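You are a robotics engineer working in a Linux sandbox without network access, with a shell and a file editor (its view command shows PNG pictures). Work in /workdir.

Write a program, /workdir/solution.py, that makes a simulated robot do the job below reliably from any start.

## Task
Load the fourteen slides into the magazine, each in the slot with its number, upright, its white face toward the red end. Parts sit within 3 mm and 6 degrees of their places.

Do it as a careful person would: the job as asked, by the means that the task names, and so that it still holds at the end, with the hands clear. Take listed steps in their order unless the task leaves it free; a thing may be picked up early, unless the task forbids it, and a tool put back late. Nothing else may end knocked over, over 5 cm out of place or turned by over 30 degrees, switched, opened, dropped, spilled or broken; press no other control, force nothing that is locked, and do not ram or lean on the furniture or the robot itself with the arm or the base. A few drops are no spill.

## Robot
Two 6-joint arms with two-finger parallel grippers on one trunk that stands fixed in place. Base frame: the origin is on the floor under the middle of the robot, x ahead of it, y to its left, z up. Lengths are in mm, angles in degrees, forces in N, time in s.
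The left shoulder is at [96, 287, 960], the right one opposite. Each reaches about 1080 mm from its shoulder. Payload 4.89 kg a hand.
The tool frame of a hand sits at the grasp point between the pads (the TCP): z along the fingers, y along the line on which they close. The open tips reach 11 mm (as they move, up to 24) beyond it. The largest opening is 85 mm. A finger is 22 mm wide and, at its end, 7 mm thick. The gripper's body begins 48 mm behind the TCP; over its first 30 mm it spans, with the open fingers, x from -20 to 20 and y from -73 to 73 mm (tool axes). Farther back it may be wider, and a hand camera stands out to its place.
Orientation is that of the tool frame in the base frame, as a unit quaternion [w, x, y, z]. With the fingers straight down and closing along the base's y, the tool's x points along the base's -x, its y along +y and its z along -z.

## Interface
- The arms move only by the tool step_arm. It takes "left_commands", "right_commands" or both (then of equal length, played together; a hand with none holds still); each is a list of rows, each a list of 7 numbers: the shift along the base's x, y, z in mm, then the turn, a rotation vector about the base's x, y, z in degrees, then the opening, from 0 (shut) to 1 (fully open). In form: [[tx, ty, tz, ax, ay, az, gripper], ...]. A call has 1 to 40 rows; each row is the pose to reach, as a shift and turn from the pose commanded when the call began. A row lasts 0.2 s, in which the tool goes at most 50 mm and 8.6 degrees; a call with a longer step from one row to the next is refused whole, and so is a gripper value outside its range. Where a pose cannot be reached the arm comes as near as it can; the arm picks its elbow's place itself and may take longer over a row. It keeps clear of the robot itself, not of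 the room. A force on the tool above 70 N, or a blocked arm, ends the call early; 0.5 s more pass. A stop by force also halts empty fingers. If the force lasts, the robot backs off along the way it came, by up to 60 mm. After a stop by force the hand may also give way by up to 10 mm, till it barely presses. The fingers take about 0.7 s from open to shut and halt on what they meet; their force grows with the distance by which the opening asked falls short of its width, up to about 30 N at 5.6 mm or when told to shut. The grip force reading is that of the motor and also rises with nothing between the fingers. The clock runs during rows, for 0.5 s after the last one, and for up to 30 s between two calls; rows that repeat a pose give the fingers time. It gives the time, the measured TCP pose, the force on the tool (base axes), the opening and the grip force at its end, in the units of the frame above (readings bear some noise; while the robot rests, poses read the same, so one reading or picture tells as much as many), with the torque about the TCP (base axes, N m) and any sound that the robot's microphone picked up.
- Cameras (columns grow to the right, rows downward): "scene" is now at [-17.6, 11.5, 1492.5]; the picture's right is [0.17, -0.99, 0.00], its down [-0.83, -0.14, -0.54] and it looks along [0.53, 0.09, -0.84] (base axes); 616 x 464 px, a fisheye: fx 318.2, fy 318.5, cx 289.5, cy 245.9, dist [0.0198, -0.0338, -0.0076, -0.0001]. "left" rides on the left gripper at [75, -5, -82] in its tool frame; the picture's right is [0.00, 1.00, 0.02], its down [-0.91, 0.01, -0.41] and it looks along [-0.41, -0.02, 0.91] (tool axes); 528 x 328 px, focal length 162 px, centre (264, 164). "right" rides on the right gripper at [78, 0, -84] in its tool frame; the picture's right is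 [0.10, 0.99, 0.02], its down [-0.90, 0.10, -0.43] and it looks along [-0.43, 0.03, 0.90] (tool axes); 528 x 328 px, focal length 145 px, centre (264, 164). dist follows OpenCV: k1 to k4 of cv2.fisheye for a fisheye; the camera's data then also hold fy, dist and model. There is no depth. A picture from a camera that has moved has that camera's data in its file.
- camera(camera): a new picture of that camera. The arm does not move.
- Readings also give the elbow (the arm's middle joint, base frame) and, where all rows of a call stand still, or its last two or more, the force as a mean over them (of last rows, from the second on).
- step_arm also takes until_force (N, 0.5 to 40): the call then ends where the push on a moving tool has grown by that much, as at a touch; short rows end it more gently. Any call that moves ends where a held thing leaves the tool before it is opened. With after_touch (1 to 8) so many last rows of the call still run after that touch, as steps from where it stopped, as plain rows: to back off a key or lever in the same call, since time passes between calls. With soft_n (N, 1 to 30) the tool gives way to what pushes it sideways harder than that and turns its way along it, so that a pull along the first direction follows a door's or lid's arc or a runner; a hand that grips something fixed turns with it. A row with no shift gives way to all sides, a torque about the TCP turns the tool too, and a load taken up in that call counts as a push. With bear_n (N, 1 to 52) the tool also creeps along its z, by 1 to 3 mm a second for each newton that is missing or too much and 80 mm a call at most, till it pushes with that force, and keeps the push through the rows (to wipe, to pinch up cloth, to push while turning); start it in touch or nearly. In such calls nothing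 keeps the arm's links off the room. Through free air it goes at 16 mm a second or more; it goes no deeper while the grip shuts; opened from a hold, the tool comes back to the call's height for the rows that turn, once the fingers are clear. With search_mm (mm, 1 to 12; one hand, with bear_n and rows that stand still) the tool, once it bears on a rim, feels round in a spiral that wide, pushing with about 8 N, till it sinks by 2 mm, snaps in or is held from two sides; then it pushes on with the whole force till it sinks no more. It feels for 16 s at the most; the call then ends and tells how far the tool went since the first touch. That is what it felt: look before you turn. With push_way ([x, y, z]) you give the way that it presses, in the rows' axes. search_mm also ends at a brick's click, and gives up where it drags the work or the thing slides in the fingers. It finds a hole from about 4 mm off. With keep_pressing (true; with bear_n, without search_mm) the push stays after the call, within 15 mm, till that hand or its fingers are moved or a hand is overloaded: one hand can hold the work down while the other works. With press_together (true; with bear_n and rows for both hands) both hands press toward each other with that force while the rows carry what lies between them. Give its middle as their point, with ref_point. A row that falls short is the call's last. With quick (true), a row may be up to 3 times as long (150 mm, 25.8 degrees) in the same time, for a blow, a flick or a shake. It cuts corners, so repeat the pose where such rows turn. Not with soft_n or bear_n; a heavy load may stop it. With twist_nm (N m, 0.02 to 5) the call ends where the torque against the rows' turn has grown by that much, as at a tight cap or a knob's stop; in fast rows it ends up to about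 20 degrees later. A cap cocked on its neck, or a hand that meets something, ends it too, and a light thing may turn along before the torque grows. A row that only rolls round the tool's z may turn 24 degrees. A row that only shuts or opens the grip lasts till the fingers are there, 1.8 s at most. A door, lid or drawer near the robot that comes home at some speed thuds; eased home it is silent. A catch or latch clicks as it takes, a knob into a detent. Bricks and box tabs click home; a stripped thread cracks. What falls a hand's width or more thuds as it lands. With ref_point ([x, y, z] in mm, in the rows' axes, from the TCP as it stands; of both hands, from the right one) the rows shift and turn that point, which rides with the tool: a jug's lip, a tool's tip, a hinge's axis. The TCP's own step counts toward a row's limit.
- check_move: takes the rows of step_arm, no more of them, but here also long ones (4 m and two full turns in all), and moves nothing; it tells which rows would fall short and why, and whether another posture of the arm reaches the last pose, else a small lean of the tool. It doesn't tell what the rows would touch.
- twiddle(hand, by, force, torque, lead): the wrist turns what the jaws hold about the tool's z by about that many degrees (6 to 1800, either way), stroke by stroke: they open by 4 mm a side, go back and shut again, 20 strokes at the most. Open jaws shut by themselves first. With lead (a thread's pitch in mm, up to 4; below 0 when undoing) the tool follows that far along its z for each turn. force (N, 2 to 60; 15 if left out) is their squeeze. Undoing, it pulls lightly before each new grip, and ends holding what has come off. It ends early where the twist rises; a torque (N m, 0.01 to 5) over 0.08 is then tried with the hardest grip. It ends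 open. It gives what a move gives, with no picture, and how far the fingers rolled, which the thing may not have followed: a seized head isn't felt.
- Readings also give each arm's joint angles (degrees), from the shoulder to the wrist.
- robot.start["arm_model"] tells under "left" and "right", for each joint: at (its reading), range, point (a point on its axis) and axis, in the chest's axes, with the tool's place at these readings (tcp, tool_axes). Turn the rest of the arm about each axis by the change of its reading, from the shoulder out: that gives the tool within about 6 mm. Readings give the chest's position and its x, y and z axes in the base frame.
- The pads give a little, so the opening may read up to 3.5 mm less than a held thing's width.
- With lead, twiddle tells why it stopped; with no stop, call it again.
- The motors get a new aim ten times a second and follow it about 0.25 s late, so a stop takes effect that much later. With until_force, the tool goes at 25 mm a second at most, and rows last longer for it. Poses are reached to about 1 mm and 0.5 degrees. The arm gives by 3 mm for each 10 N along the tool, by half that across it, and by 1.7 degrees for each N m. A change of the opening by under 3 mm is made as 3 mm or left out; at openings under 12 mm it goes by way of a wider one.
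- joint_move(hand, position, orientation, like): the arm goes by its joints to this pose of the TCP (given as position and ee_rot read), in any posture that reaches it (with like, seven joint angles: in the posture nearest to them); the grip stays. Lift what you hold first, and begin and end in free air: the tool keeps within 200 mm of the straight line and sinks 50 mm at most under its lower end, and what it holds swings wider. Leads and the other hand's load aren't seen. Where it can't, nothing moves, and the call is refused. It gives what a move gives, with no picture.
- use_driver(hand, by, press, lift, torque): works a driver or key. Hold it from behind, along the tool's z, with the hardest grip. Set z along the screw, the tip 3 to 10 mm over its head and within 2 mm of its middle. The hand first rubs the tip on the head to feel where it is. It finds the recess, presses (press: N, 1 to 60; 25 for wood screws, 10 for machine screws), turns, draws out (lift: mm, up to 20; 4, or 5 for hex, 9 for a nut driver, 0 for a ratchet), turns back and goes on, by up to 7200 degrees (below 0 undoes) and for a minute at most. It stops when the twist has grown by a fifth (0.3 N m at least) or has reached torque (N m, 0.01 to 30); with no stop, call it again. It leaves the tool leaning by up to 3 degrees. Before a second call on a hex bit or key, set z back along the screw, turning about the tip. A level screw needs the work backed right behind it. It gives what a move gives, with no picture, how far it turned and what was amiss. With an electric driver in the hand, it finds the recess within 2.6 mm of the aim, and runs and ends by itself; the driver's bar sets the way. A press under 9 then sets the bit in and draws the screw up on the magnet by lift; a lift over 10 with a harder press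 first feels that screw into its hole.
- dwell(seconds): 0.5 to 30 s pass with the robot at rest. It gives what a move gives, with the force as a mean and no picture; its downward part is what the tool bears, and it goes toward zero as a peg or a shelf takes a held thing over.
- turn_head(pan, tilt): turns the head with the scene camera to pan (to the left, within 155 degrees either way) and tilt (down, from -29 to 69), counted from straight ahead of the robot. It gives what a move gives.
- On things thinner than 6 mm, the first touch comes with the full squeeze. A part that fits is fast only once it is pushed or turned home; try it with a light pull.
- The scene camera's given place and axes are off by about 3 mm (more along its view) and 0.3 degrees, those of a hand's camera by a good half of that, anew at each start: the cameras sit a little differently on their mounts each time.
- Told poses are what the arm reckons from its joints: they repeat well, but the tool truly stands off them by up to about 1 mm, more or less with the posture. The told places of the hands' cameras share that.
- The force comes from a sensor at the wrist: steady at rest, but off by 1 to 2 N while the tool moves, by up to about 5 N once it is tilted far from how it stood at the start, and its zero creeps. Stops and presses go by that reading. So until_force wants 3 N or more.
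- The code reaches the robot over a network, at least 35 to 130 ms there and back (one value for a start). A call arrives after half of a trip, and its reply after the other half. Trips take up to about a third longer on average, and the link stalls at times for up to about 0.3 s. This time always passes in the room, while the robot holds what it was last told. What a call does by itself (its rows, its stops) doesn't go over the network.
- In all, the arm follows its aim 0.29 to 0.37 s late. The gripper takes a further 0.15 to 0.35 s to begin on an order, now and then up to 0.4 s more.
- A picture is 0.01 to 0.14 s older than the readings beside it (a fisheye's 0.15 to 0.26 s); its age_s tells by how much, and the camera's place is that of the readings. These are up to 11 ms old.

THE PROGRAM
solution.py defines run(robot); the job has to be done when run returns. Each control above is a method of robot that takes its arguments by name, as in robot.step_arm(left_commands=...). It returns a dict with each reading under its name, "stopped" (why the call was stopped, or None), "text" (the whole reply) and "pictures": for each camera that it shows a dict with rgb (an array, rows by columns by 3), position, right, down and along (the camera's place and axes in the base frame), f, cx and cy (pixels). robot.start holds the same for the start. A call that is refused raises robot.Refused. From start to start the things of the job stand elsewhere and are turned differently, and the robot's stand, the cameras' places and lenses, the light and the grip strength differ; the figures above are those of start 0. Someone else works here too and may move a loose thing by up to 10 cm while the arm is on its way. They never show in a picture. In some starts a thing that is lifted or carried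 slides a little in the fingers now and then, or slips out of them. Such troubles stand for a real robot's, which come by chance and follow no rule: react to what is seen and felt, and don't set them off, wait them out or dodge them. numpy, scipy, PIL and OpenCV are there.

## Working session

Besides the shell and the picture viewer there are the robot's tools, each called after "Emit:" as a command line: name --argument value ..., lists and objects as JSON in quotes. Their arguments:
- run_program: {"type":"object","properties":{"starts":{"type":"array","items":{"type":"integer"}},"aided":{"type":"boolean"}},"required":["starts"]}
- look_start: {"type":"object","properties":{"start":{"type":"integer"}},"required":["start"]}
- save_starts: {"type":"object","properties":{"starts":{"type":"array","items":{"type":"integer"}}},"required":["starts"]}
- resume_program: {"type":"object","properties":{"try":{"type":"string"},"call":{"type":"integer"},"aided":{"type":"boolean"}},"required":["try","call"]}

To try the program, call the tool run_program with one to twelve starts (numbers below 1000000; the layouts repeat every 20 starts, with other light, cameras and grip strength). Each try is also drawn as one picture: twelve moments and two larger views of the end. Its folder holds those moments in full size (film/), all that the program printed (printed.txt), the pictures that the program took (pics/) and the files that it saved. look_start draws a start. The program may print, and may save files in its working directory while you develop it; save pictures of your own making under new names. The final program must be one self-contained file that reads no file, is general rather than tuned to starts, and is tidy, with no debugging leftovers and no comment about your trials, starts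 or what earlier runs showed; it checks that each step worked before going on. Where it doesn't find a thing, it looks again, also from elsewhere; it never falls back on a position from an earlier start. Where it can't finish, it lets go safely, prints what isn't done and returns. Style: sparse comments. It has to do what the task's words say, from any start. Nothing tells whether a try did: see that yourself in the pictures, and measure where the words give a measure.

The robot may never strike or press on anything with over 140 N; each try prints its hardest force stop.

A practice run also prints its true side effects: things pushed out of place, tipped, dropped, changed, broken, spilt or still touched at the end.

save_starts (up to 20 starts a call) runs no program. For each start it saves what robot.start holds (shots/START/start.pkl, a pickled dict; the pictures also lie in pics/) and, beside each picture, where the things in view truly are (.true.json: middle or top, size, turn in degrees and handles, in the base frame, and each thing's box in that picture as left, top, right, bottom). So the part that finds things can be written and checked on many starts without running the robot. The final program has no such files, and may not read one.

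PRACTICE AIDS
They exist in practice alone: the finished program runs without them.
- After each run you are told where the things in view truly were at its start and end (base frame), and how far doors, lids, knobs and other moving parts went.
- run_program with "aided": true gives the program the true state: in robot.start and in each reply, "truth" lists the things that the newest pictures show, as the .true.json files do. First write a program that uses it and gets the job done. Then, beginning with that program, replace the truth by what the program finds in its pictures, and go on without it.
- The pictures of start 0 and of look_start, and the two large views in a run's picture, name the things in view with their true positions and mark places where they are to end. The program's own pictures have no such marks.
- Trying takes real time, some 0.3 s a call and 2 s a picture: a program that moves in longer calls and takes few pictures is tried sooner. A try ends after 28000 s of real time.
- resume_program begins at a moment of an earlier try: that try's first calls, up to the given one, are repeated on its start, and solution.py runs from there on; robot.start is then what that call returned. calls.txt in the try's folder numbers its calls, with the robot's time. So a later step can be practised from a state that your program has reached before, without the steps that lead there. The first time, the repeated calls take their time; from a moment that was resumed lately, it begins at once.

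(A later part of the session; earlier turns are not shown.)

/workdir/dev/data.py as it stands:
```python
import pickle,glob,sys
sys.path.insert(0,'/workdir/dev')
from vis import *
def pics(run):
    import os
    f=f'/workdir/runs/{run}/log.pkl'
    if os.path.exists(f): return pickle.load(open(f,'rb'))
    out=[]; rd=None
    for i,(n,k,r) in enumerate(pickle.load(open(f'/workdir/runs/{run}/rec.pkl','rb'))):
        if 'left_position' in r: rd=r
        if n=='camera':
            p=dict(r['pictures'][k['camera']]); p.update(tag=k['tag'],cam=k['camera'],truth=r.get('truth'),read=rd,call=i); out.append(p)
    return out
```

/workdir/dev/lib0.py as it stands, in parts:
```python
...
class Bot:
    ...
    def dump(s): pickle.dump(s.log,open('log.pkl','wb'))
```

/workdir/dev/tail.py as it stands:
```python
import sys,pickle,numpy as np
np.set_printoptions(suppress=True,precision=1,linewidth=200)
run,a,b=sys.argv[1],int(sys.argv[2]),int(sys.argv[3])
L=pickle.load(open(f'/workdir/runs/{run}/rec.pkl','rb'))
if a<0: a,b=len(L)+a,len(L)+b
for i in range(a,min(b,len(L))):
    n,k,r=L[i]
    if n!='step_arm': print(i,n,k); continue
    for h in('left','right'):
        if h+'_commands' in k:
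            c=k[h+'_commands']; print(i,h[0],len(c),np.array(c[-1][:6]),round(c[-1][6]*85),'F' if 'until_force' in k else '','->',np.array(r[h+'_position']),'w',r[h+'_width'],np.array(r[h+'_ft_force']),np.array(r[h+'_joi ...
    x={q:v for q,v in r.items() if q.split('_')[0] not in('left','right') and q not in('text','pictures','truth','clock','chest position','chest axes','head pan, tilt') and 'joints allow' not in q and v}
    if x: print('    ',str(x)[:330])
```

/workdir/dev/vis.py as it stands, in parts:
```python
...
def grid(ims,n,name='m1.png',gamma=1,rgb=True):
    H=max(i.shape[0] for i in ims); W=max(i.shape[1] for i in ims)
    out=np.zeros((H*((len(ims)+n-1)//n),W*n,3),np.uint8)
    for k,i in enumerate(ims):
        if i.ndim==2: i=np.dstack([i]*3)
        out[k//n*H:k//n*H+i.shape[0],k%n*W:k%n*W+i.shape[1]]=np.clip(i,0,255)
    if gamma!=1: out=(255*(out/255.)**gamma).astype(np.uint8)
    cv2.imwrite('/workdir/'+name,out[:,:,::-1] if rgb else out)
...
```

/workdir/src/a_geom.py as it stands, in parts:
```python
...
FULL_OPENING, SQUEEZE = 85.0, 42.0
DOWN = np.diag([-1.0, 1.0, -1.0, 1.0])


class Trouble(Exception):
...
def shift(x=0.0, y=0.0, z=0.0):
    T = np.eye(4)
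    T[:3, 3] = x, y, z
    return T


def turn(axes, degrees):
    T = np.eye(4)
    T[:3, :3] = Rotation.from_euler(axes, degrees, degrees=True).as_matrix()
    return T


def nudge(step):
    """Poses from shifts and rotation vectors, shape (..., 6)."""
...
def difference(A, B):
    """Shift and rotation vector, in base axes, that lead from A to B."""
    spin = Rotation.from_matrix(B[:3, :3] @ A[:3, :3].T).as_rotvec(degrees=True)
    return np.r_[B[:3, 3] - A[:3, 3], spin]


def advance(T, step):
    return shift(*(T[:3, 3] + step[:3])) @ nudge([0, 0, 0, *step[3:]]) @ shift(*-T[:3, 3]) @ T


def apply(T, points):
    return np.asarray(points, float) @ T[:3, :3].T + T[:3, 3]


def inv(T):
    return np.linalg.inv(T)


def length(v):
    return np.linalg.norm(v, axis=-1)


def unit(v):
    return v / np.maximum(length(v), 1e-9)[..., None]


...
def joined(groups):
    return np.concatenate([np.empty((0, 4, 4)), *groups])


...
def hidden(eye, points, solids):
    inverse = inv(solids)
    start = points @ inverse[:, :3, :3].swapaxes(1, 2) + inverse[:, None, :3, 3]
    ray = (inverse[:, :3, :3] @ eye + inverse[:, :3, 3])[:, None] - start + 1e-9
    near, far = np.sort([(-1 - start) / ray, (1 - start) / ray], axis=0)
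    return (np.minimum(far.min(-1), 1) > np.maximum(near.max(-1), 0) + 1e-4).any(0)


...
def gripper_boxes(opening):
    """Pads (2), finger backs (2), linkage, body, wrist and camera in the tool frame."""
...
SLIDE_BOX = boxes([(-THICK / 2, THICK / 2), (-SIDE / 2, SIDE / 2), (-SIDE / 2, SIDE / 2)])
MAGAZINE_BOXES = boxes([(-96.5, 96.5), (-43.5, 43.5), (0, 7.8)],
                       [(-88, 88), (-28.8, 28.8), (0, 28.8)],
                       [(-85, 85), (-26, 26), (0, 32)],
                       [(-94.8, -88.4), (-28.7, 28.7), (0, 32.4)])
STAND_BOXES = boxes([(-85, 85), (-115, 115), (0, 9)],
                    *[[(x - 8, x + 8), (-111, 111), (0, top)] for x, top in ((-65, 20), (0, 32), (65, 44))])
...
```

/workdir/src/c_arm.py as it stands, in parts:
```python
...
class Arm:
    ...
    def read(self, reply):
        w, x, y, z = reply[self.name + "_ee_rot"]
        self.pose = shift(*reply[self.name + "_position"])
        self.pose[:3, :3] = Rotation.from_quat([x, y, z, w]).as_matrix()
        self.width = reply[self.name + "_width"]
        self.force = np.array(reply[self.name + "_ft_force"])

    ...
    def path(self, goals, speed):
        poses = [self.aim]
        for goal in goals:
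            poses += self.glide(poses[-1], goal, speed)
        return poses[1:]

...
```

Emit:
run_program --starts '[44,26]' --aided true

```text
start 44: the program ran to its end; ended at 39 s after 14 calls; force stops 0; side effects: none; picture: runs/010_start44/film.png
truly, at the start (base frame, mm): slide magazine middle [662.0, 75.0, 749.0], turned -165.0 degrees; mounted slide middle [788.0, 406.0, 792.0], turned 113.0 degrees; mounted slide middle [699.0, 283.0, 768.0], turned 113.0 degrees; mounted slide middle [729.0, 380.0, 780.0], turned 113.0 degrees; mounted slide middle [723.0, 203.0, 767.0], turned -67.0 degrees; mounted slide middle [790.0, 237.0, 780.0], turned 113.0 degrees; mounted slide middle [759.0, 309.0, 780.0], turned -66.0 degrees; mounted slide middle [849.0, 262.0, 792.0], turned 113.0 degrees; mounted slide middle [706.0, -193.0, 767.0], turned -96.0 degrees; mounted slide middle [820.0, -197.0, 792.0], turned -91.0 degrees; mounted slide middle [755.0, -196.0, 780.0], turned -91.0 degrees; mounted slide middle [691.0, -118.0, 768.0], turned 90.0 degrees; mounted slide middle [754.0, -274.0, 780.0], turned 89.0 degrees; mounted slide middle [821.0, -119.0, 792.0], turned 89.0 degrees; mounted slide middle [756.0, -118.0, 780.0], turned -91.0 degrees; sorting stand middle [755.0, -196.0, 755.0], turned -91.0 degrees
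truly, at the end (base frame, mm): slide magazine middle [662.0, 75.0, 749.0], turned -165.0 degrees; mounted slide middle [788.0, 406.0, 792.0], turned 113.0 degrees; mounted slide middle [699.0, 283.0, 768.0], turned 113.0 degrees; mounted slide middle [729.0, 380.0, 780.0], turned 113.0 degrees; mounted slide middle [723.0, 203.0, 767.0], turned -67.0 degrees; mounted slide middle [790.0, 237.0, 780.0], turned 113.0 degrees; mounted slide middle [759.0, 309.0, 780.0], turned -66.0 degrees; mounted slide middle [849.0, 262.0, 792.0], turned 113.0 degrees; mounted slide middle [706.0, -193.0, 767.0], turned -96.0 degrees; mounted slide middle [820.0, -197.0, 792.0], turned -91.0 degrees; mounted slide middle [755.0, -196.0, 780.0], turned -91.0 degrees; mounted slide middle [691.0, -118.0, 768.0], turned 90.0 degrees; mounted slide middle [754.0, -274.0, 780.0], turned 89.0 degrees; mounted slide middle [821.0, -119.0, 792.0], turned 89.0 degrees; mounted slide middle [756.0, -118.0, 780.0], turned -91.0 degrees
600 1000 the arm fell short of its goal [ 582.  435. 1000.] [ 502.  359. 1125.]
600 1150 the arm fell short of its goal [ 600.  504. 1150.] [ 509.  409. 1234.]
400 1150 True [ 400.  729. 1140.] [ 279.  562. 1162.]
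400 1000 stopped in row 23 (left hand): the arm was blocked; the commanded pose is now the measured one [ 400.  643. 1003.] [ 284.  517. 1054.]

start 26: the program ran to its end; ended at 45 s after 14 calls; force stops 0; side effects: none; picture: runs/010_start26/film.png
truly, at the start (base frame, mm): slide magazine middle [634.0, 104.0, 753.0], turned 88.0 degrees; mounted slide middle [740.0, -93.0, 795.0], turned 81.0 degrees; mounted slide middle [706.0, 359.0, 783.0], turned 93.0 degrees; mounted slide middle [767.0, 440.0, 795.0], turned -87.0 degrees; mounted slide middle [655.0, 342.0, 770.0], turned -89.0 degrees; mounted slide middle [710.0, 281.0, 783.0], turned 93.0 degrees; mounted slide middle [775.0, 284.0, 795.0], turned 93.0 degrees; mounted slide middle [676.0, -83.0, 783.0], turned -99.0 degrees; mounted slide middle [599.0, -149.0, 771.0], turned 81.0 degrees; mounted slide middle [602.0, -71.0, 770.0], turned 80.0 degrees; mounted slide middle [702.0, 437.0, 783.0], turned -87.0 degrees; mounted slide middle [663.0, -160.0, 783.0], turned 81.0 degrees; mounted slide middle [658.0, 268.0, 770.0], turned -83.0 degrees; mounted slide middle [727.0, -170.0, 795.0], turned -99.0 degrees; mounted slide middle [651.0, -237.0, 783.0], turned -99.0 degrees; sorting stand middle [663.0, -160.0, 758.0], turned -99.0 degrees
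truly, at the end (base frame, mm): slide magazine middle [634.0, 104.0, 753.0], turned 88.0 degrees; mounted slide middle [740.0, -93.0, 795.0], turned 81.0 degrees; mounted slide middle [706.0, 359.0, 783.0], turned 93.0 degrees; mounted slide middle [767.0, 440.0, 795.0], turned -87.0 degrees; mounted slide middle [655.0, 342.0, 770.0], turned -89.0 degrees; mounted slide middle [710.0, 281.0, 783.0], turned 93.0 degrees; mounted slide middle [775.0, 284.0, 795.0], turned 93.0 degrees; mounted slide middle [676.0, -83.0, 783.0], turned -99.0 degrees; mounted slide middle [599.0, -149.0, 771.0], turned 81.0 degrees; mounted slide middle [602.0, -71.0, 770.0], turned 80.0 degrees; mounted slide middle [702.0, 437.0, 783.0], turned -87.0 degrees; mounted slide middle [663.0, -160.0, 783.0], turned 81.0 degrees; mounted slide middle [658.0, 268.0, 770.0], turned -83.0 degrees; mounted slide middle [727.0, -170.0, 795.0], turned -99.0 degrees; mounted slide middle [651.0, -237.0, 783.0], turned -99.0 degrees; sorting stand middle [706.0, 359.0, 758.0], turned -87.0 degrees
600 1000 the arm fell short of its goal [ 582.  434. 1001.] [ 502.  359. 1125.]
600 1150 the arm fell short of its goal [ 600.  504. 1150.] [ 511.  409. 1234.]
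400 1150 True [ 400.  750. 1142.] [ 279.  577. 1146.]
400 1000 True [400. 750. 992.] [280. 578. 996.]
```

```bash
cd /workdir && python dev/tail.py 010_start44 3 20 j | cut -c1-420; python - <<'E'
from dev.data import *
L=pickle.load(open('runs/010_start44/rec.pkl','rb'))
for n,k,r in L[8:]: print([l for l in r['text'].split('\n') if 'leant' in l or 'elbow' in l and 'left' in l])
grid([pics('010_start44')[0]['rgb'],pics('010_start26')[0]['rgb']]+[cv2.imread(f)[:,:,::-1] for f in sorted(glob.glob('runs/010_start44/film/*'))[-3:-1]],2,gamma=.7)
E
```

```text
3 camera {'camera': 'scene', 'tag': ''}
4 l 17 [150.3 379.8  -0.1  58.1 -58.1  75.7] 20  -> [ 581.9  434.7 1000.3] w 20.0 [-0.2 -3.   1.4] [  8.  18.   0. 109. 111. 155.  99.]
     {'left hand out of reach, approached as far as the arm can': "row 15 (row 15: the arm would meet the robot's body; short by 23.0 mm and 6.0 degrees)"}
5 l 3 [18.1 45.3 -0.3  8.5 -8.1  3.5] 20  -> [600.6 479.8 999.8] w 20.0 [-0.1 -1.9  2. ] [  4.  23.   0. 109. 117. 164. 106.]
6 l 5 [ -0.3   0.1 150.1   0.   -0.1  -0. ] 20  -> [ 600.1  479.6 1149.8] w 20.0 [ 0.5 -2.1  0.9] [  4.  12.   0.  98.  95. 164. 106.]
7 l 36 [ -0.  280.2   0.1   0.1  -0.1   0. ] 20 F -> [ 600.1  504.4 1150.1] w 20.0 [ 0.2 -2.7  1.3] [  1.  11.   0. 100. 102. 163.  99.]
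     {'left hand out of reach, approached as far as the arm can': "row 4 (row 4: the arm would meet the robot's body; short by 7.0 mm and 0.0 degrees)"}
8 l 2 [ -0.1 -24.4  -0.1   1.4  -0.3  -1.1] 20  -> [ 600.   479.5 1150.1] w 20.0 [-0.7 -2.   1.6] [  4.  12.   0.  99.  96. 164. 105.]
9 l 6 [-200.     0.2   -0.     0.1   -0.    -0. ] 20  -> [ 399.7  480.  1149.9] w 20.0 [ 0.7 -2.7  1.6] [  6. -15.   0. 123.  86. 163. 113.]
10 l 36 [  0.1 280.    0.    0.2  -0.    0. ] 20 F -> [ 400.   706.7 1149.2] w 20.0 [ 0.6 -3.6  1. ] [-33.  -9.   0. 133. 176. 141.  33.]
     {'stopped': "stopped in row 31 (left hand): the force on the tool changed by as much as was asked; the commanded pose now lies on the row's line, as far along as the tool got", 'stopped in row 31 (left hand)': "the force on the tool changed by as much as was asked; the commanded pose now lies on the row's line, as far along as t
11 l 7 [   0.  -226.7    0.8    7.3    2.    -1.4] 20  -> [ 400.   480.  1150.8] w 20.0 [ 0.2 -1.9  2. ] [  7. -15.   0. 123.  86. 164. 113.]
12 l 5 [   0.     0.  -150.4   -0.2   -0.1    0.2] 20  -> [ 399.5  480.  1000.2] w 20.0 [ 0.4 -2.7  1.6] [  7.  -1.   0. 137. 114. 164. 114.]
13 l 36 [  0.2 280.   -0.1  -0.1   0.1   0.1] 20 F -> [ 399.5  643.4 1003.2] w 20.0 [-0.2 -1.2  1.4] [-24.   5.   0. 143. 182. 147.  52.]
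     {'stopped': 'stopped in row 23 (left hand): the arm was blocked; the commanded pose is now the measured one', 'hardest press of base, trunk or arm so far': '67 N', 'stops so far': 1, 'stopped in row 23 (left hand)': 'the arm was blocked; the commanded pose is now the measured one'}
14 l 5 [   0.5 -163.4   -3.2   11.3    1.7   -4. ] 20  -> [400.  481.6 999. ] w 20.0 [ 0.3 -2.3  1.8] [  6.  -0.   0. 137. 114. 164. 114.]
     {'hardest press of base, trunk or arm so far': '67 N', 'stops so far': 1}
['left_elbow: [145.9, 407.2, 1376.1]']
['left_elbow: [-50.1, 425.1, 1371.0]']
['left_elbow: [9.0, 378.0, 1380.0]']
['left_elbow: [-50.0, 426.2, 1371.1]']
['left_elbow: [54.1, 414.1, 1384.8]']
['left_elbow: [95.0, 427.8, 1384.1]', 'the left forearm leant on something, up to 71 N']
['left_elbow: [56.0, 413.0, 1384.9]', 'the left forearm leant on something, up to 53 N']
```

View /workdir/m1.png

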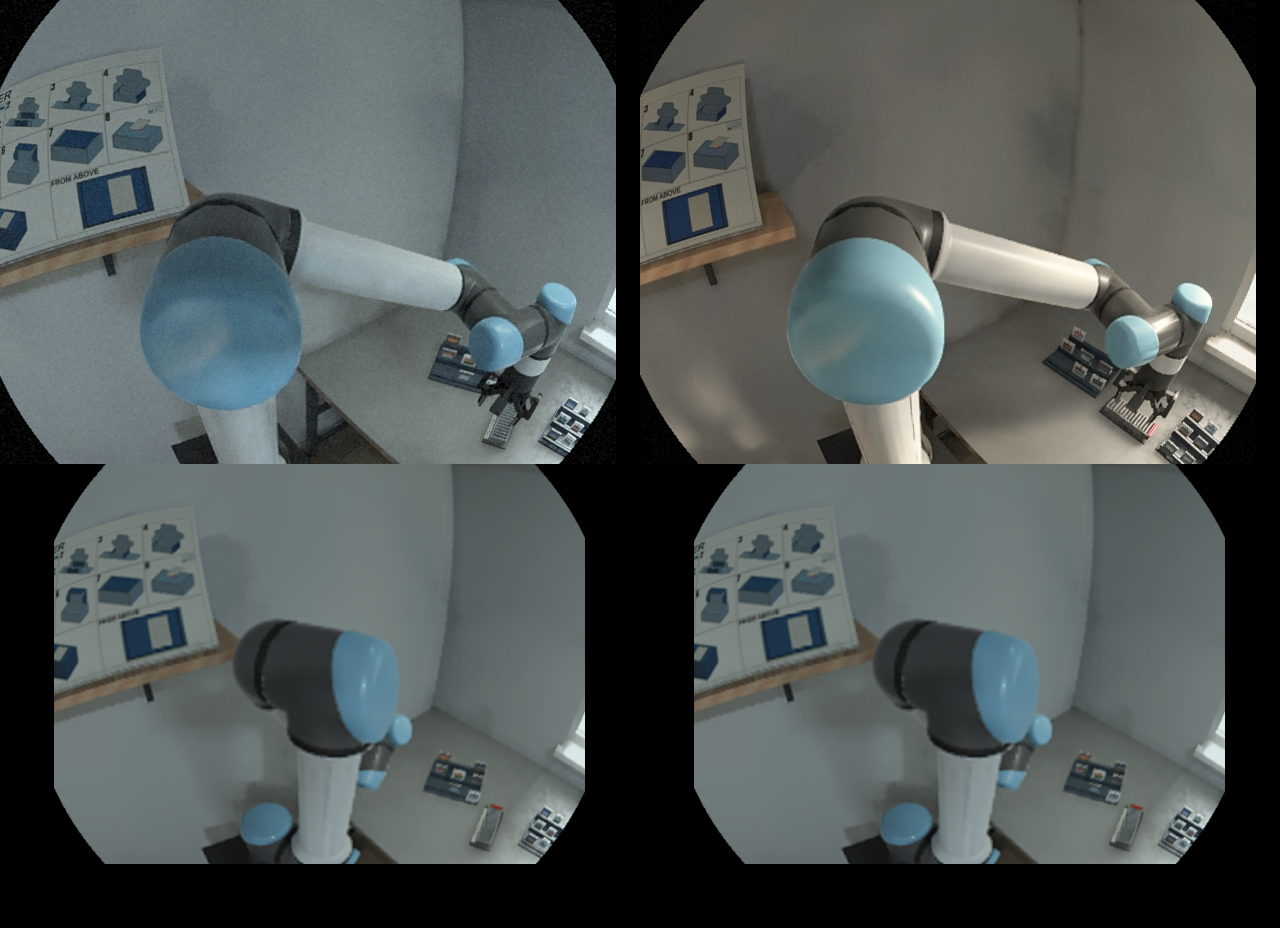

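```bash
cd /workdir && python - <<'E'
from dev.data import *
ims=[]
for s in (25,26,41,44):
    L=pics(f'009_start{s}')
    ims+=[z(p['rgb'],194,60,140,140,1.4) for p in L if p['tag']=='show'][::2]
ims=ims[:24]
grid(ims,8); a=cv2.imread('m1.png')[:,:,::-1]
L=[p for p in pics('009_start26') if p['tag']=='survey']; K=[p for p in pics('009_start41') if p['tag']=='survey']
grid([p['rgb'][:230] for p in [L[3],L[6],L[8],L[9],L[11],K[0],K[2],K[6],K[8]]],3); b=cv2.imread('m1.png')[:,:,::-1]
cv2.imwrite('m1.png',np.vstack([a,b[:,:a.shape[1]]])[:,:,::-1])
E
```

```text
(no output)
```

View /workdir/m1.png

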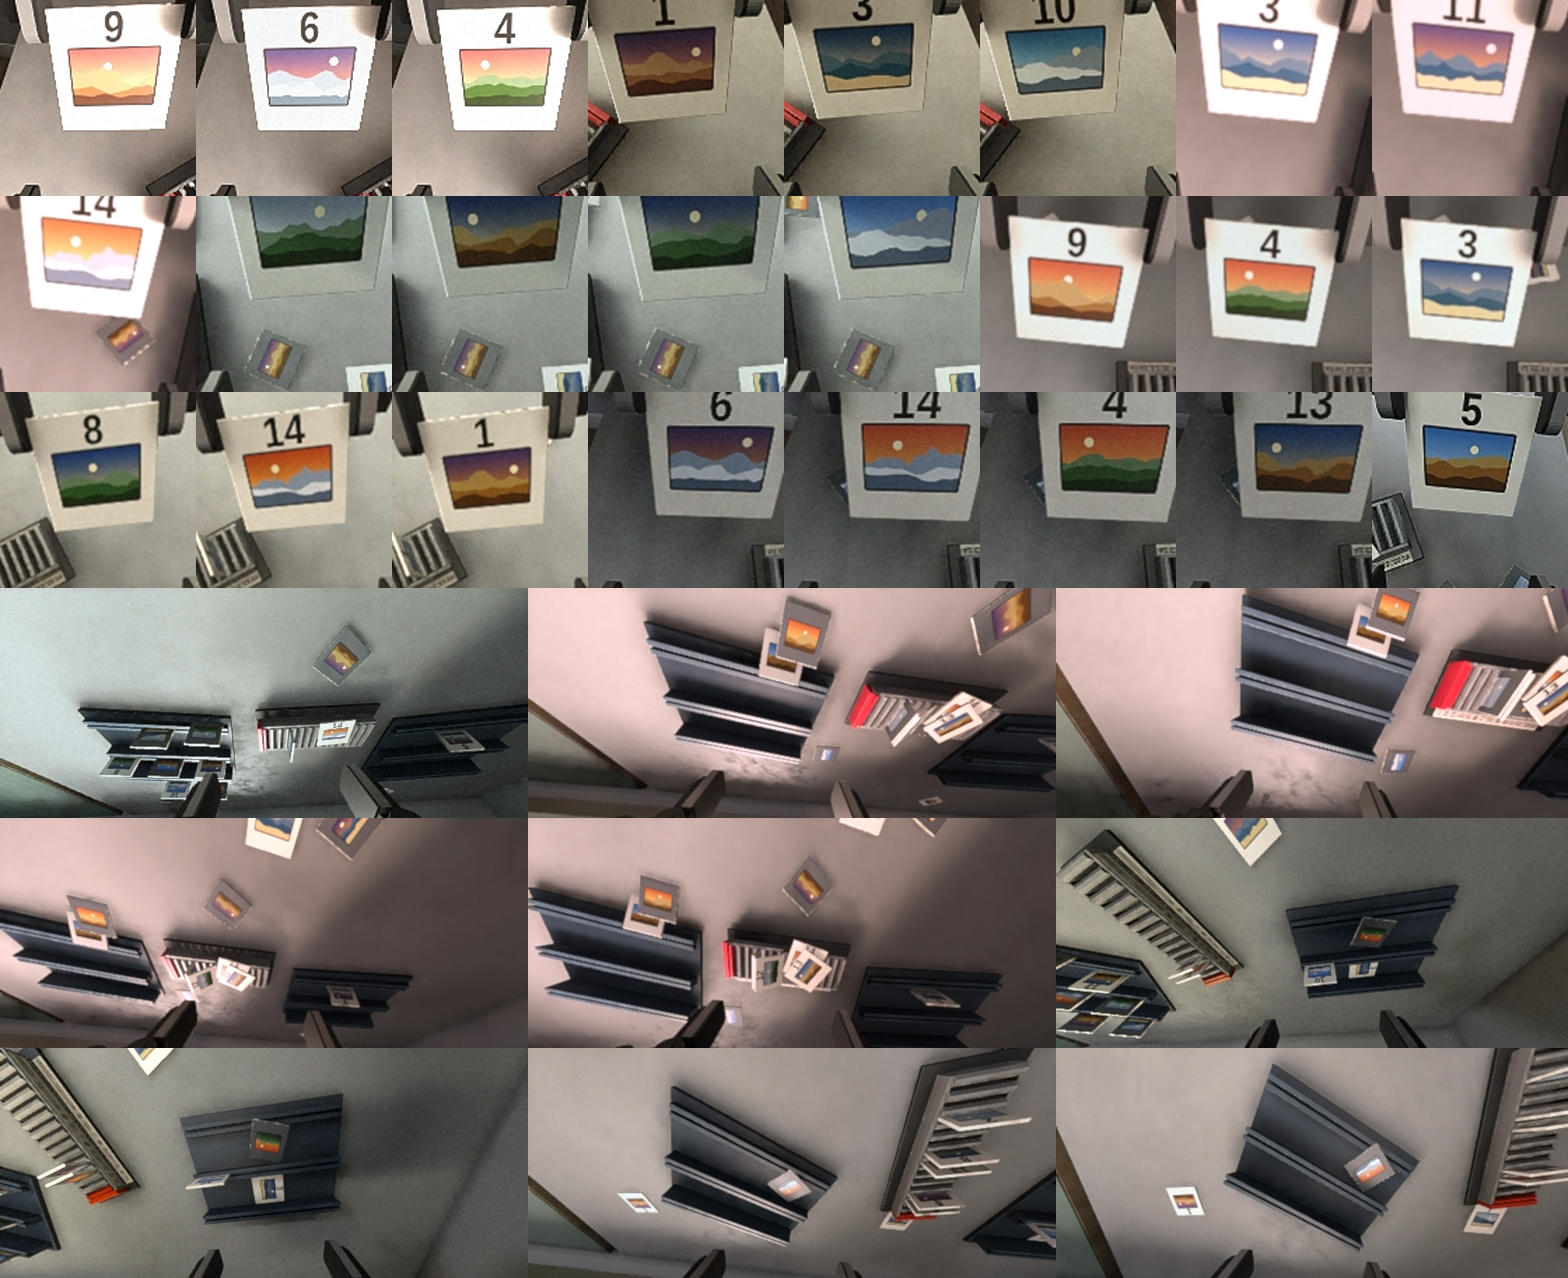

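```bash
cd /workdir && python - <<'E'
s=open('src/a_geom.py').read()
s=s.replace("DOWN = np.diag([-1.0, 1.0, -1.0, 1.0])\n","DOWN = np.diag([-1.0, 1.0, -1.0, 1.0])\nNOTHING = np.empty((0, 4, 4))\n").replace("np.concatenate([np.empty((0, 4, 4)), *groups])","np.concatenate([NOTHING, *groups])")
s=s.replace('''def advance(T, step):
    return shift(*(T[:3, 3] + step[:3])) @ nudge([0, 0, 0, *step[3:]]) @ shift(*-T[:3, 3]) @ T
''','''def advance(T, step):
    return shift(*T[:3, 3]) @ nudge(step) @ shift(*-T[:3, 3]) @ T
''')
open('src/a_geom.py','w').write(s)
E
cat > src/b_vision.py <<'E'

# ---------------------------------------------------------------- outlines

class Outline:
    """A thing's edges in short pieces, each with the normals of the two faces that meet there."""

    def __init__(self, solids, piece, edges):
        self.solids = solids
        pieces = []
        for start, end, faces in edges:
            cuts = np.linspace(start, end, int(np.ceil(length(end - start) / piece)) + 1)
            pieces += [((a + b) / 2, (b - a) * 0.4, faces) for a, b in zip(cuts, cuts[1:])]
        self.middles, self.halves, self.faces = map(np.array, zip(*pieces))
        self.ways = np.eye(3)[abs(self.halves).argmax(1)]


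def box_edges(*limits):
    """The edges of a box; each face's normal is as long as that face is wide."""
    edges, sizes = [], np.ptp(limits, axis=1)
    for along, i, j in product(range(3), (0, 1), (0, 1)):
        u, v = (along + 1) % 3, (along + 2) % 3
        ends, faces = np.zeros((2, 3)), np.zeros((2, 3))
        ends[:, along], ends[:, u], ends[:, v] = limits[along], limits[u][i], limits[v][j]
        faces[0, u], faces[1, v] = (2 * i - 1) * sizes[v], (2 * j - 1) * sizes[u]
        if sizes[along] > 10:
            edges.append((*ends, faces))
    return edges


def print_edges(normal, *limits):
    """The edges of a rectangle that is printed on a face."""
    return [(a, b, [normal, normal]) for a, b, faces in box_edges(*limits) if faces.sum(0) @ normal > 0]


SLIDE = Outline(SLIDE_BOX @ np.diag([0.9, 0.99, 0.99, 1]), 13,
                box_edges((-1.5, 1.5), (-25, 25), (-25, 25))
                + print_edges((12, 0, 0), (1.5, 1.5), (-18, 18), (-12, 12))
                + print_edges((-12, 0, 0), (-1.5, -1.5), (-18, 18), (-12, 12)))
MAGAZINE = Outline(MAGAZINE_BOXES, 12,
                   box_edges((-96.7, 96.7), (-43.7, 43.7), (0, 8))
                   + box_edges((-95, -88.2), (-28.9, 28.9), (8, 32.6))
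                   + box_edges((-88, 88), (-29, -25.9), (8, 29)) + box_edges((-88, 88), (25.9, 29), (8, 29))
                   + print_edges((0, 0, 10), (-84.2, 84.2), (-43.2, -29.8), (8.4, 8.4)))
STAND = Outline(STAND_BOXES @ np.diag([0.99, 0.99, 0.99, 1]), 25,
                [edge for box in STAND_BOXES for edge in box_edges(*apply(box, [[-1] * 3, [1] * 3]).T)])


# ---------------------------------------------------------------- pictures

class View:
    """A picture with its camera; the blockers are boxes round what hides a part of it."""

    def __init__(self, picture, mount_error=np.eye(4), blockers=NOTHING):
        self.rgb = picture["rgb"].astype(np.float32)
        self.size = np.array(self.rgb.shape[1::-1])
        told = shift(*picture["position"])
        told[:3, :3] = Rotation.from_matrix(np.transpose([picture[k] for k in ("right", "down", "along")])).as_matrix()
        self.pose = told @ mount_error
        self.focal = np.array([picture["f"], picture.get("fy", picture["f"])])
        self.centre = np.array([picture["cx"], picture["cy"]]) - 0.5
        self.fisheye = picture.get("dist")
        self.blockers = blockers

    @property
    def eye(self):
        return self.pose[:3, 3]

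    def project(self, points):
        local = (points - self.eye) @ self.pose[:3, :3]
        flat = local[..., :2] / np.maximum(local[..., 2:], 1.0)
        if self.fisheye is not None:
            radius = length(flat)[..., None]
            flat = unit(flat) * np.arctan(radius) * np.polyval([*self.fisheye[::-1], 1], np.arctan(radius) ** 2)
        return self.centre + self.focal * flat

    def rays(self, pixels):
        flat = (pixels - self.centre) / self.focal
        return flat @ self.pose[:3, :2].T + self.pose[:3, 2]

    def colours(self, pixels):
        grid = pixels.reshape(len(pixels), -1, 2).astype(np.float32)
        colours = cv2.remap(self.rgb, grid, None, cv2.INTER_CUBIC, borderMode=cv2.BORDER_REPLICATE)
        return colours.reshape(pixels.shape[:-1] + (3,))

    @cached_property
    def free(self):
        mask = np.pad(np.ones(self.size[::-1] - 6, np.uint8), 3)
        for box in self.blockers:
            corners = self.project(apply(box, list(product((-1, 1), repeat=3))))
            cv2.fillConvexPoly(mask, cv2.convexHull(corners.round().astype(np.int32)), 0)
        return mask > 0

    def shows(self, pixels):
        cells = np.clip(pixels + 0.5, 0, self.size - 1).astype(int)
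        return self.free[cells[..., 1], cells[..., 0]]

    @cached_property
    def doubled(self):
        """The picture at twice its size, with its shadows lifted."""
        lifted = 16 * np.sqrt(cv2.GaussianBlur(self.rgb, (0, 0), 0.5))
        return cv2.resize(lifted, None, fx=2, fy=2, interpolation=cv2.INTER_CUBIC)

    @cached_property
    def edge_distances(self):
        """For each of twelve directions, the distance to the nearest edge running that way, in tenths of a pixel."""
        mixed = self.doubled @ np.float32([[0.33, 0.35, 0.2], [0.33, -0.35, 0.2], [0.33, 0, -0.4]])
        across, down = (cv2.Sobel(mixed, cv2.CV_32F, *order) for order in ((1, 0), (0, 1)))
        strongest = np.hypot(across, down).argmax(-1)[..., None]
        across, down = (np.take_along_axis(slope, strongest, -1)[..., 0] for slope in (across, down))
        floor = max(9.0, 3.2 * np.median(np.hypot(across, down)))
        edges = cv2.Canny(np.int16(8 * across), np.int16(8 * down), 6 * floor, 10 * floor, L2gradient=True) > 0
        way = np.arctan2(across, -down)
        maps = [cv2.distanceTransform(np.uint8(~edges | (abs(np.sin(way - k * np.pi / 12)) > 0.3)), cv2.DIST_L2, 3)
                for k in range(12)]
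        return np.uint8(np.minimum(maps, 50) * 5)

    def agreement(self, outline, poses, tolerance):
        """For many poses: the outline's length that lies on edges, and that in view, by the thing's axes."""
        axes = poses[:, :3, :3].swapaxes(1, 2)
        middles = outline.middles @ axes + poses[:, None, :3, 3]
        pixels = self.project(middles)
        runs = self.project(middles + outline.halves @ axes) - pixels
        toward = unit((axes @ (self.eye - poses[:, :3, 3])[..., None])[..., 0])
        facing = np.maximum(toward @ outline.faces[:, 0].T, toward @ outline.faces[:, 1].T) > 1.5
        weights = np.minimum(length(runs), 6) * facing * self.shows(pixels)
        cells = np.clip(2 * pixels + 1, 0, 2 * self.size - 1).astype(int)
        ways = np.round(np.arctan2(runs[..., 1], runs[..., 0]) * 12 / np.pi).astype(int) % 12
        misses = self.edge_distances[ways, cells[..., 1], cells[..., 0]] / (10 * tolerance)
        return np.array([(weights / (1 + misses ** 4)) @ outline.ways, weights @ outline.ways])

    def sight(self, outline, pose, reach, others):
        """The outline's visible pieces; for each, the nearest edge point, its normal and whether there is one."""
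        middles, halves = apply(pose, outline.middles), outline.halves @ pose[:3, :3].T
        toward = apply(inv(pose), self.eye) - outline.middles
        widths = (outline.faces @ toward[..., None])[..., 0] * self.focal[0] / length(toward)[:, None] ** 2
        first, last = self.project(middles - halves), self.project(middles + halves)
        seen = (widths.max(1) > 1) & self.shows(first) & self.shows(last) & (length(last - first) > 2)
        seen &= ~hidden(self.eye, middles, joined([pose @ outline.solids, others]))
        if not seen.any():
            return seen, np.empty((0, 2)), np.empty((0, 2)), np.empty(0, bool)
        normals = unit(last - first)[seen] @ [[0, 1], [-1, 0]]
        offsets = np.arange(-reach - 1, reach + 1.01, 0.25)
        lines = np.linspace(first[seen], last[seen], 8, axis=1)
        profiles = self.colours(lines[:, :, None] + normals[:, None, None] * offsets[:, None]).mean(1)
        slopes = length(profiles[:, 6:] - profiles[:, :-6]) / np.sqrt(profiles.mean((1, 2)) + 10)[:, None]
        before, peaks, after = slopes[:, :-2], slopes[:, 1:-1], slopes[:, 2:]
        places = offsets[4:-4] + 0.125 * (before - after) / np.minimum(before - 2 * peaks + after, -1e-6)
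        merits = np.sqrt(peaks) * (peaks >= before) * (peaks > after) * (peaks > 0.7)
        best = (merits * np.exp(-(offsets[4:-4] / reach) ** 2)).argmax(1)
        found = self.project(middles[seen]) + normals * places[np.arange(len(best)), best, None]
        return seen, found, normals, merits.max(1) > 0


# ---------------------------------------------------------------- fitting

def balance(matched, shown):
    """The share of an outline that was found; edges along each axis have to agree."""
    shares = (matched + 0.5) / (shown + 2)
    weights = np.sqrt(shown) + 1e-9
    return np.exp((weights * np.log(shares)).sum(-1) / weights.sum(-1))


def score(outline, poses, views, tolerance):
    parts = np.array_split(poses, 1 + len(poses) * len(outline.middles) // 100000)
    return np.concatenate([balance(*sum(view.agreement(outline, part, tolerance) for view in views)) for part in parts])


def polish(outline, pose, views, spread, tolerances=(3.0, 2.2, 1.6, 1.2, 1.0), count=150):
    """A narrowing random search round a pose."""
    random = np.random.default_rng(0)
    for k, tolerance in enumerate(tolerances):
        steps = random.normal(size=(count, 6)) * spread * 0.6 ** k
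        steps[0] = 0
        scores = score(outline, advance(pose, steps), views, tolerance)
        pose = advance(pose, steps[scores.argmax()])
    return scores.max(), pose


def fit(outline, pose, views, slack, others=NOTHING, mount_slack=(0,) * 6, reaches=(3.0, 2.0, 1.5)):
    """Lays an outline on the edges. Gives the share of it that was found, its pose and the camera's mounting error.

    The slacks are the errors to expect in each of the six coordinates."""
    slack = np.r_[slack, mount_slack]
    basis = np.diag(slack)[slack > 0]
    state = np.zeros(len(basis))

    def misses(values):
        placed, mount = advance(pose, (values @ basis)[:6]), nudge((values @ basis)[6:])
        return np.concatenate([
            ((view.project(apply(as_seen(view, placed, mount), outline.middles[seen])) - found) * normals).sum(1)
            for view, (seen, found, normals, _) in zip(views, sights)])

    def as_seen(view, placed, mount):
        return view.pose @ inv(view.pose @ mount) @ placed

    for reach in reaches:
        placed, mount = advance(pose, (state @ basis)[:6]), nudge((state @ basis)[6:])
        sights = [view.sight(outline, as_seen(view, placed, mount), reach, others) for view in views]
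        exists = np.concatenate([sight[3] for sight in sights])
        first = misses(state)
        slopes = np.transpose([(misses(state + 0.01 * e) - first) / 0.01 for e in np.eye(len(state))])
        change = np.zeros(len(state))
        for scale in np.linspace(reach / 2, reach / 4, 6):
            weights = exists / (1 + ((first + slopes @ change) / scale) ** 2) ** 2 / 0.6 ** 2
            change = -np.linalg.solve(slopes.T * weights @ slopes + np.eye(len(state)), slopes.T * weights @ first + state)
        state = state + change
    ways = np.concatenate([outline.ways[sight[0]] for sight in sights])
    share = balance((exists & (abs(misses(state)) < 0.8)) @ ways, ways.sum(0))
    return share, advance(pose, (state @ basis)[:6]), nudge((state @ basis)[6:])


E
cat > dev/common.py <<'E'
import sys,time,os
sys.path.insert(0,'/workdir/dev')
from data import *
exec(compile(''.join(open(f).read() for f in sorted(glob.glob('/workdir/src/*.py'))),'/workdir/dev/_all.py','exec'))
open('/workdir/dev/_all.py','w').write(''.join(open(f).read() for f in sorted(glob.glob('/workdir/src/*.py'))))
np.set_printoptions(suppress=True,precision=2,linewidth=170)
def tool(p,cam=None):
    cam=cam or p['cam']; r=p['read']; w,x,y,z_=r[cam+'_ee_rot']; T=shift(*r[cam+'_position']); T[:3,:3]=Rotation.from_quat([x,y,z_,w]).as_matrix(); return T
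def mk(p,e=np.eye(4)):
    return View(p,e,tool(p)@gripper_boxes(p['read'][p['cam']+'_width'])[:5])
def tmag(L):
    m=[t for p in L for t in p['truth'] if t['name']=='slide magazine'][0]; return shift(*m['centre'][:2],m['foot_top_z'][0])@turn('z',m['yaw'])
def tstands(L):
    o=[]
    for p in L:
        for t in p['truth']:
            if t['name']=='sorting stand' and all(length(q[:2,3]-t['centre'][:2])>100 for q in o): o.append(shift(*t['centre'][:2],t['foot_top_z'][0])@turn('z',t['yaw']+90))
    return o
def draw(v,items,k=2,im=None):
    if im is None: im=cv2.resize(v.rgb,None,fx=k,fy=k,interpolation=cv2.INTER_CUBIC).clip(0,255).astype(np.uint8)
    for o,T,c in items:
        m=apply(T,o.middles); h=o.halves@T[:3,:3].T*.5
        tw=apply(inv(T),v.eye)-o.middles
        ok=((o.faces@tw[...,None])[...,0].max(1)>0)&~hidden(v.eye,m,T@o.solids)&v.shows(v.project(m))
        for a,b in zip(v.project(m-h)[ok],v.project(m+h)[ok]): cv2.line(im,tuple((((a+.5)*k-.5)*16).astype(int)),tuple((((b+.5)*k-.5)*16).astype(int)),c,1,cv2.LINE_AA,4)
    return im
RUNS=[f'006_start{s}' for s in (1,4,5,6,7,9)]+[f'007_start{s}' for s in (21,22,24,27)]+[f'009_start{s}' for s in (25,26,29,41,44)]
CAL=pickle.load(open('/workdir/dev/cal.pkl','rb')) if os.path.exists('/workdir/dev/cal.pkl') else {}
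E
cat > dev/t5.py <<'E'
from common import *
C={}
for r in RUNS:
    L=pics(r)
    for cam in('left','right'):
        P=[p for p in L if p['tag']=='cal' and p['cam']==cam]; M=tmag(P)
        t=time.time(); s,T,e=fit(MAGAZINE,M,[mk(p) for p in P],(5,5,5,0,0,3),mount_slack=(2,2,2,.3,.3,.3),reaches=(5,3,2,1.5,1.5))
        C[r,cam]=(T,e); print(r,cam,len(P),round(s,2),difference(M,T)[[0,1,2,5]],difference(np.eye(4),e),round(time.time()-t,2))
pickle.dump(C,open('dev/cal.pkl','wb'))
E
python dev/t5.py
```

```text
006_start1 left 4 0.89 [-0.17 -0.8   0.29 -0.17] [ 1.63 -0.08  1.02  0.    0.22  0.07] 0.04
006_start1 right 4 0.75 [ 0.89 -1.08 -2.46 -0.15] [-4.07 -2.84  1.13 -0.17 -0.03  0.1 ] 0.04
006_start4 left 4 0.94 [ 0.23 -0.36 -0.96  0.37] [-0.48 -1.41 -3.27 -0.05 -0.09 -0.05] 0.04
006_start4 right 4 0.81 [-0.36 -1.03 -0.33  0.11] [-2.95 -1.71 -1.5  -0.15  0.13  0.15] 0.04
006_start5 left 4 0.88 [0.54 0.59 0.25 0.08] [-0.25 -0.81 -1.9  -0.   -0.16 -0.05] 0.04
006_start5 right 4 0.75 [-0.05  0.81  3.9   0.22] [-1.87  1.16 -6.74 -0.2  -0.05 -0.  ] 0.04
006_start6 left 4 0.94 [-0.14  0.07  1.25  0.4 ] [-2.13  0.34  0.48  0.09  0.06  0.05] 0.04
006_start6 right 4 0.86 [-0.71  0.46  0.91  0.43] [-0.07 -0.13 -2.61 -0.17 -0.11 -0.01] 0.04
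006_start7 left 4 0.9 [ 0.41  0.12 -1.13 -0.02] [-1.02 -1.84 -3.35 -0.12 -0.05  0.01] 0.04
006_start7 right 4 0.85 [ 0.52  0.37 -1.21 -0.02] [-0.82 -0.49  0.74 -0.04  0.02  0.  ] 0.04
006_start9 left 4 0.94 [-0.08 -0.06  0.57 -0.1 ] [-1.23 -0.24  2.39  0.28 -0.11 -0.05] 0.04
006_start9 right 4 0.78 [-0.07  0.36  1.6  -0.29] [-2.21 -0.14 -2.75 -0.01 -0.04  0.03] 0.04
007_start21 left 6 0.93 [ 0.47 -0.4   0.84  0.22] [-0.59  0.58 -2.83 -0.14  0.07 -0.16] 0.05
007_start21 right 6 0.92 [ 0.14 -0.6   0.49  0.12] [-2.07  2.57 -0.46 -0.03 -0.03 -0.15] 0.05
007_start22 left 6 0.63 [-0.35  0.19 -2.92 -0.38] [-0.93 -1.52 -1.72  0.15  0.25  0.08] 0.06
007_start22 right 6 0.78 [-0.08  0.5   4.96 -0.18] [-1.65  2.78 -3.68 -0.31  0.06  0.02] 0.06
007_start24 left 6 0.92 [ 0.44 -0.02  1.03  0.6 ] [-0.05 -2.29  0.43 -0.26  0.19 -0.27] 0.06
007_start24 right 6 0.92 [ 0.36 -0.11  0.91  0.33] [-2.16  1.31  2.93  0.24  0.02 -0.03] 0.06
007_start27 left 6 0.92 [ 0.98 -0.5   0.02 -0.19] [ 0.14 -0.99 -1.13 -0.02 -0.02 -0.1 ] 0.06
007_start27 right 6 0.89 [ 0.33 -0.28 -1.69 -0.12] [ 0.32 -1.86  2.61 -0.08 -0.05  0.12] 0.06
009_start25 left 5 0.74 [ 0.67  0.12 -1.88  0.14] [-2.2  -0.82 -0.37 -0.09  0.07  0.12] 0.05
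009_start25 right 5 0.95 [ 0.31 -0.15  0.09  0.12] [-1.45  0.5   2.05 -0.04 -0.23  0.09] 0.05
009_start26 left 5 0.93 [-0.1  -0.28  0.81  0.36] [-1.76 -1.42  2.02  0.06 -0.05  0.02] 0.04
009_start26 right 5 0.86 [0.06 0.01 1.71 0.55] [-2.44  0.54  0.08  0.15 -0.   -0.09] 0.05
009_start29 left 5 0.89 [ 0.25 -1.98  0.33 -0.13] [-1.42 -1.76 -1.2   0.05  0.32  0.04] 0.04
009_start29 right 5 0.91 [ 0.31 -0.23 -0.97  0.01] [-1.5  -0.73 -2.22 -0.12  0.16 -0.16] 0.04
009_start41 left 5 0.87 [-0.52 -1.02 -0.59  0.12] [-1.62 -0.78  1.36  0.12  0.05 -0.17] 0.05
009_start41 right 5 0.87 [ 0.38 -0.72 -0.12 -0.06] [-0.61 -0.45 -0.94  0.08 -0.11 -0.11] 0.05
009_start44 left 5 0.94 [-0.06 -0.66 -0.02  0.07] [-1.12 -0.92 -1.17  0.02  0.02  0.08] 0.05
009_start44 right 5 0.89 [-0.3  -0.84 -0.26  0.5 ] [-2.41  0.94 -3.97 -0.07  0.09 -0.14] 0.05
```

```bash
cd /workdir && cat > dev/t6.py <<'E'
from common import *
ims=[]
for r,cam in (('007_start22','left'),('007_start22','right'),('009_start25','right')):
    P=[p for p in pics(r) if p['tag']=='cal' and p['cam']==cam]; T,e=CAL[r,cam]
    for p in P[1:4]:
        v=mk(p,e); im=draw(v,[(MAGAZINE,T,(0,255,0))],3); c=(v.project(T[:3,3])*3).astype(int)
        ims.append(im[max(0,c[1]-220):c[1]+220,c[0]-260:c[0]+260])
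grid(ims,3,gamma=.8)
E
python dev/t6.py
```

```text
(no output)
```

View /workdir/m1.png

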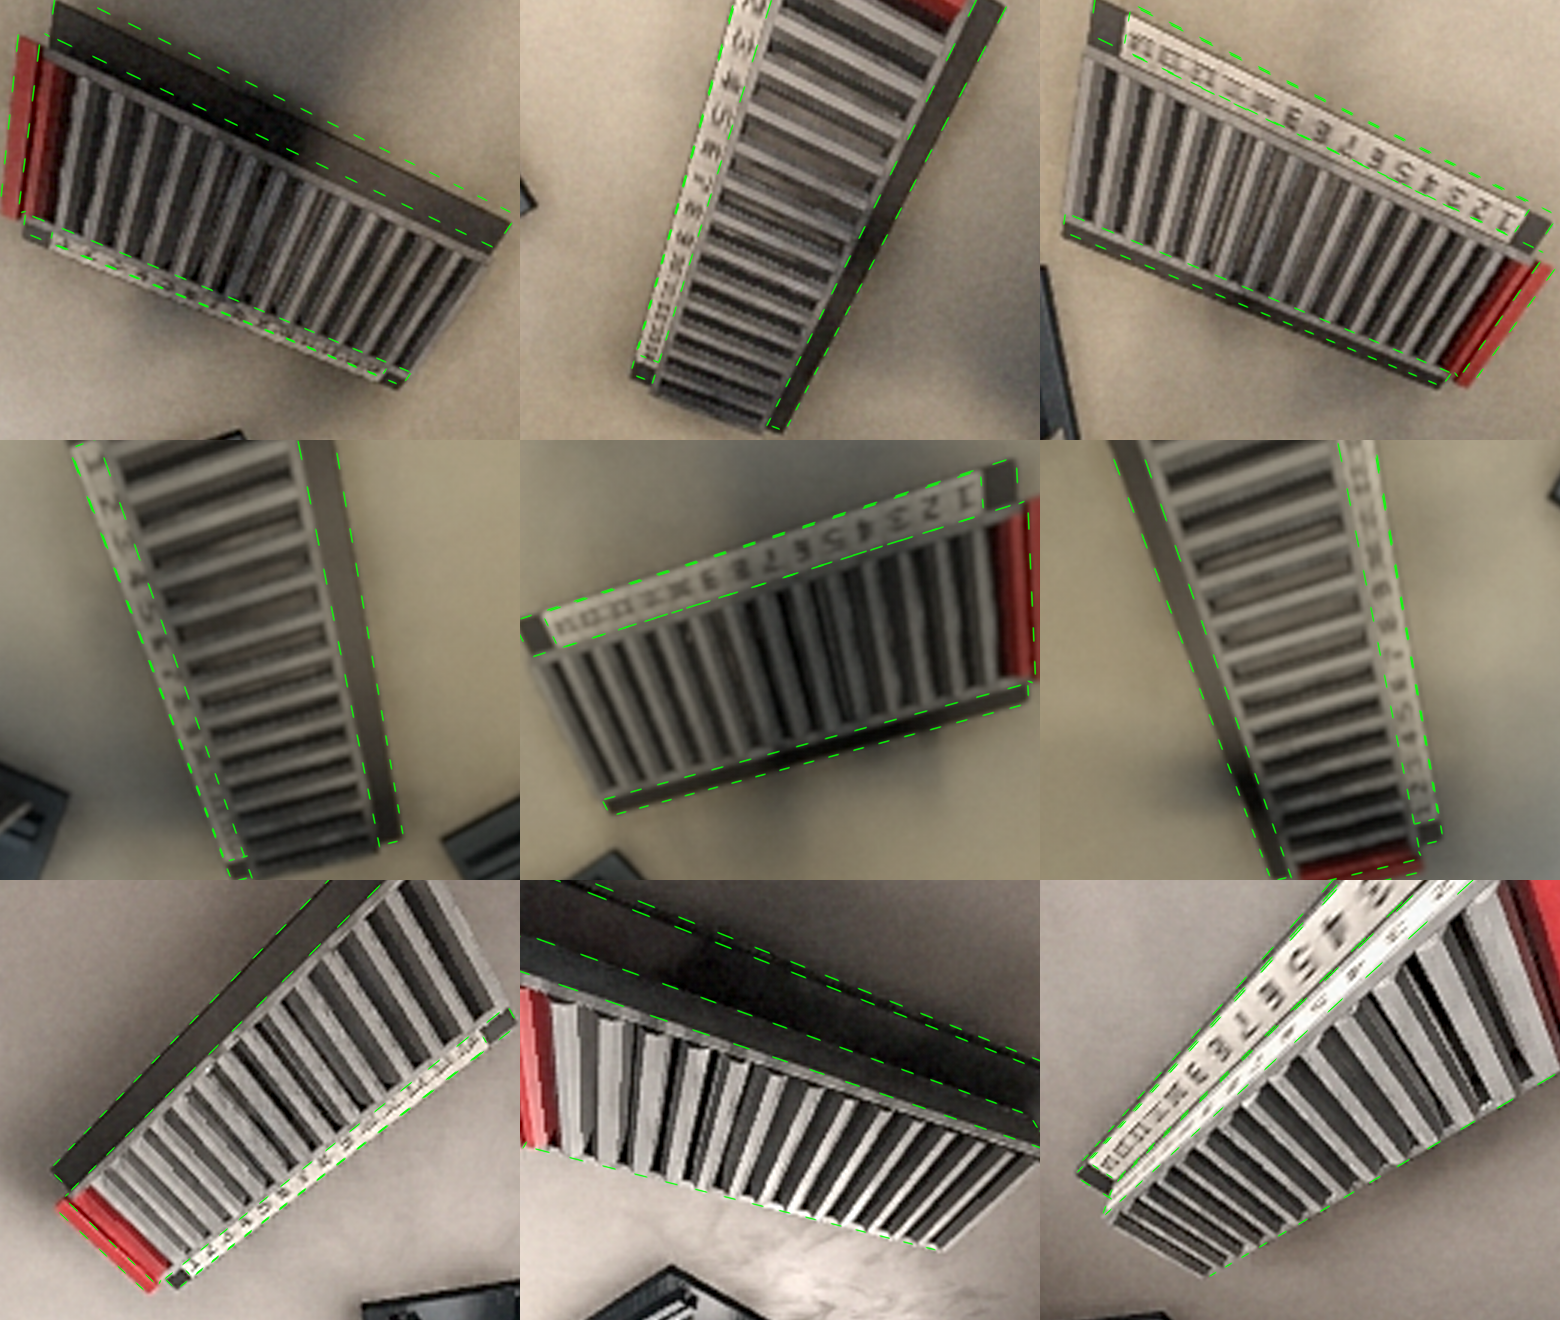

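```bash
cd /workdir && cat > dev/t6.py <<'E'
from common import *
r,cam='009_start25','right'
P=[p for p in pics(r) if p['tag']=='cal' and p['cam']==cam]; T,e=CAL[r,cam]
v=mk(P[2],e); o=MAGAZINE
print(apply(inv(T),v.eye))
seen,f,n,ex=v.sight(o,T,2,NOTHING)
m=apply(T,o.middles); H=hidden(v.eye,m,T@o.solids)
for i in np.where((abs(o.middles[:,0])<5)&(o.ways[:,0]>0))[0]: print(o.middles[i],seen[i],H[i],v.project(m[i]))
im=draw(v,[(MAGAZINE,T,(0,255,0))],3)[:600]
r,cam='007_start22','left'
P=[p for p in pics(r) if p['tag']=='cal' and p['cam']==cam]; T,e=CAL[r,cam]
for p in P: print(p['age_s'],fit(MAGAZINE,T,[mk(p,e)],(5,5,0,0,0,3))[0],difference(T,fit(MAGAZINE,T,[mk(p,e)],(5,5,0,0,0,3))[1]),difference(np.eye(4),inv(tool(p))@mk(p).pose))
grid([im,draw(mk(P[1],e),[(MAGAZINE,T,(0,255,0))],3)[:600]],1,gamma=.8)
E
python dev/t6.py
```

```text
[-33.7  88.1 152.7]
[  0.  -43.7   0. ] False True [262.17 130.05]
[  0.  -43.7   8. ] False True [261.94 133.98]
[ 0.  43.7  0. ] True False [289.49  61.84]
[ 0.  43.7  8. ] True False [290.13  65.44]
[  0. -29.   8.] False True [265.19 126.07]
[  0. -29.  29.] True False [264.71 137.51]
[  0.  -25.9   8. ] False True [265.93 124.27]
[  0.  -25.9  29. ] False True [265.5  135.75]
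[ 0.  25.9  8. ] False True [282.13  84.89]
[ 0.  25.9 29. ] False True [283.09  96.35]
[ 0. 29.  8.] True False [283.41  81.79]
[ 0. 29. 29.] True False [284.5   93.17]
[  0.  -43.2   8.4] False True [262.03 133.93]
[  0.  -29.8   8.4] False True [265.   126.73]
0.029 0.9041512958322976 [-2.53 -0.1   0.    0.    0.   -0.03] [ 77.86   3.59 -80.8  -20.73 -25.06  87.24]
0.036 0.6924175319767976 [-0.07 -0.17  0.    0.    0.    0.12] [ 78.19   3.61 -81.04 -20.93 -25.18  87.31]
0.037 0.7350852974810845 [ 0.36  0.01  0.    0.    0.   -0.1 ] [ 77.87   3.76 -80.69 -20.92 -25.29  87.28]
0.037 0.5112528031480892 [ 0.21 -0.08  0.    0.    0.   -0.02] [ 77.95   3.56 -81.16 -20.79 -25.25  87.26]
0.04 0.7250532814764421 [4.   0.86 0.   0.   0.   0.67] [ 77.96   3.34 -81.   -20.85 -25.3   87.24]
0.044 0.38969520550482756 [0.03 0.14 0.   0.   0.   0.09] [ 77.82   3.32 -81.11 -20.91 -25.08  87.31]
```

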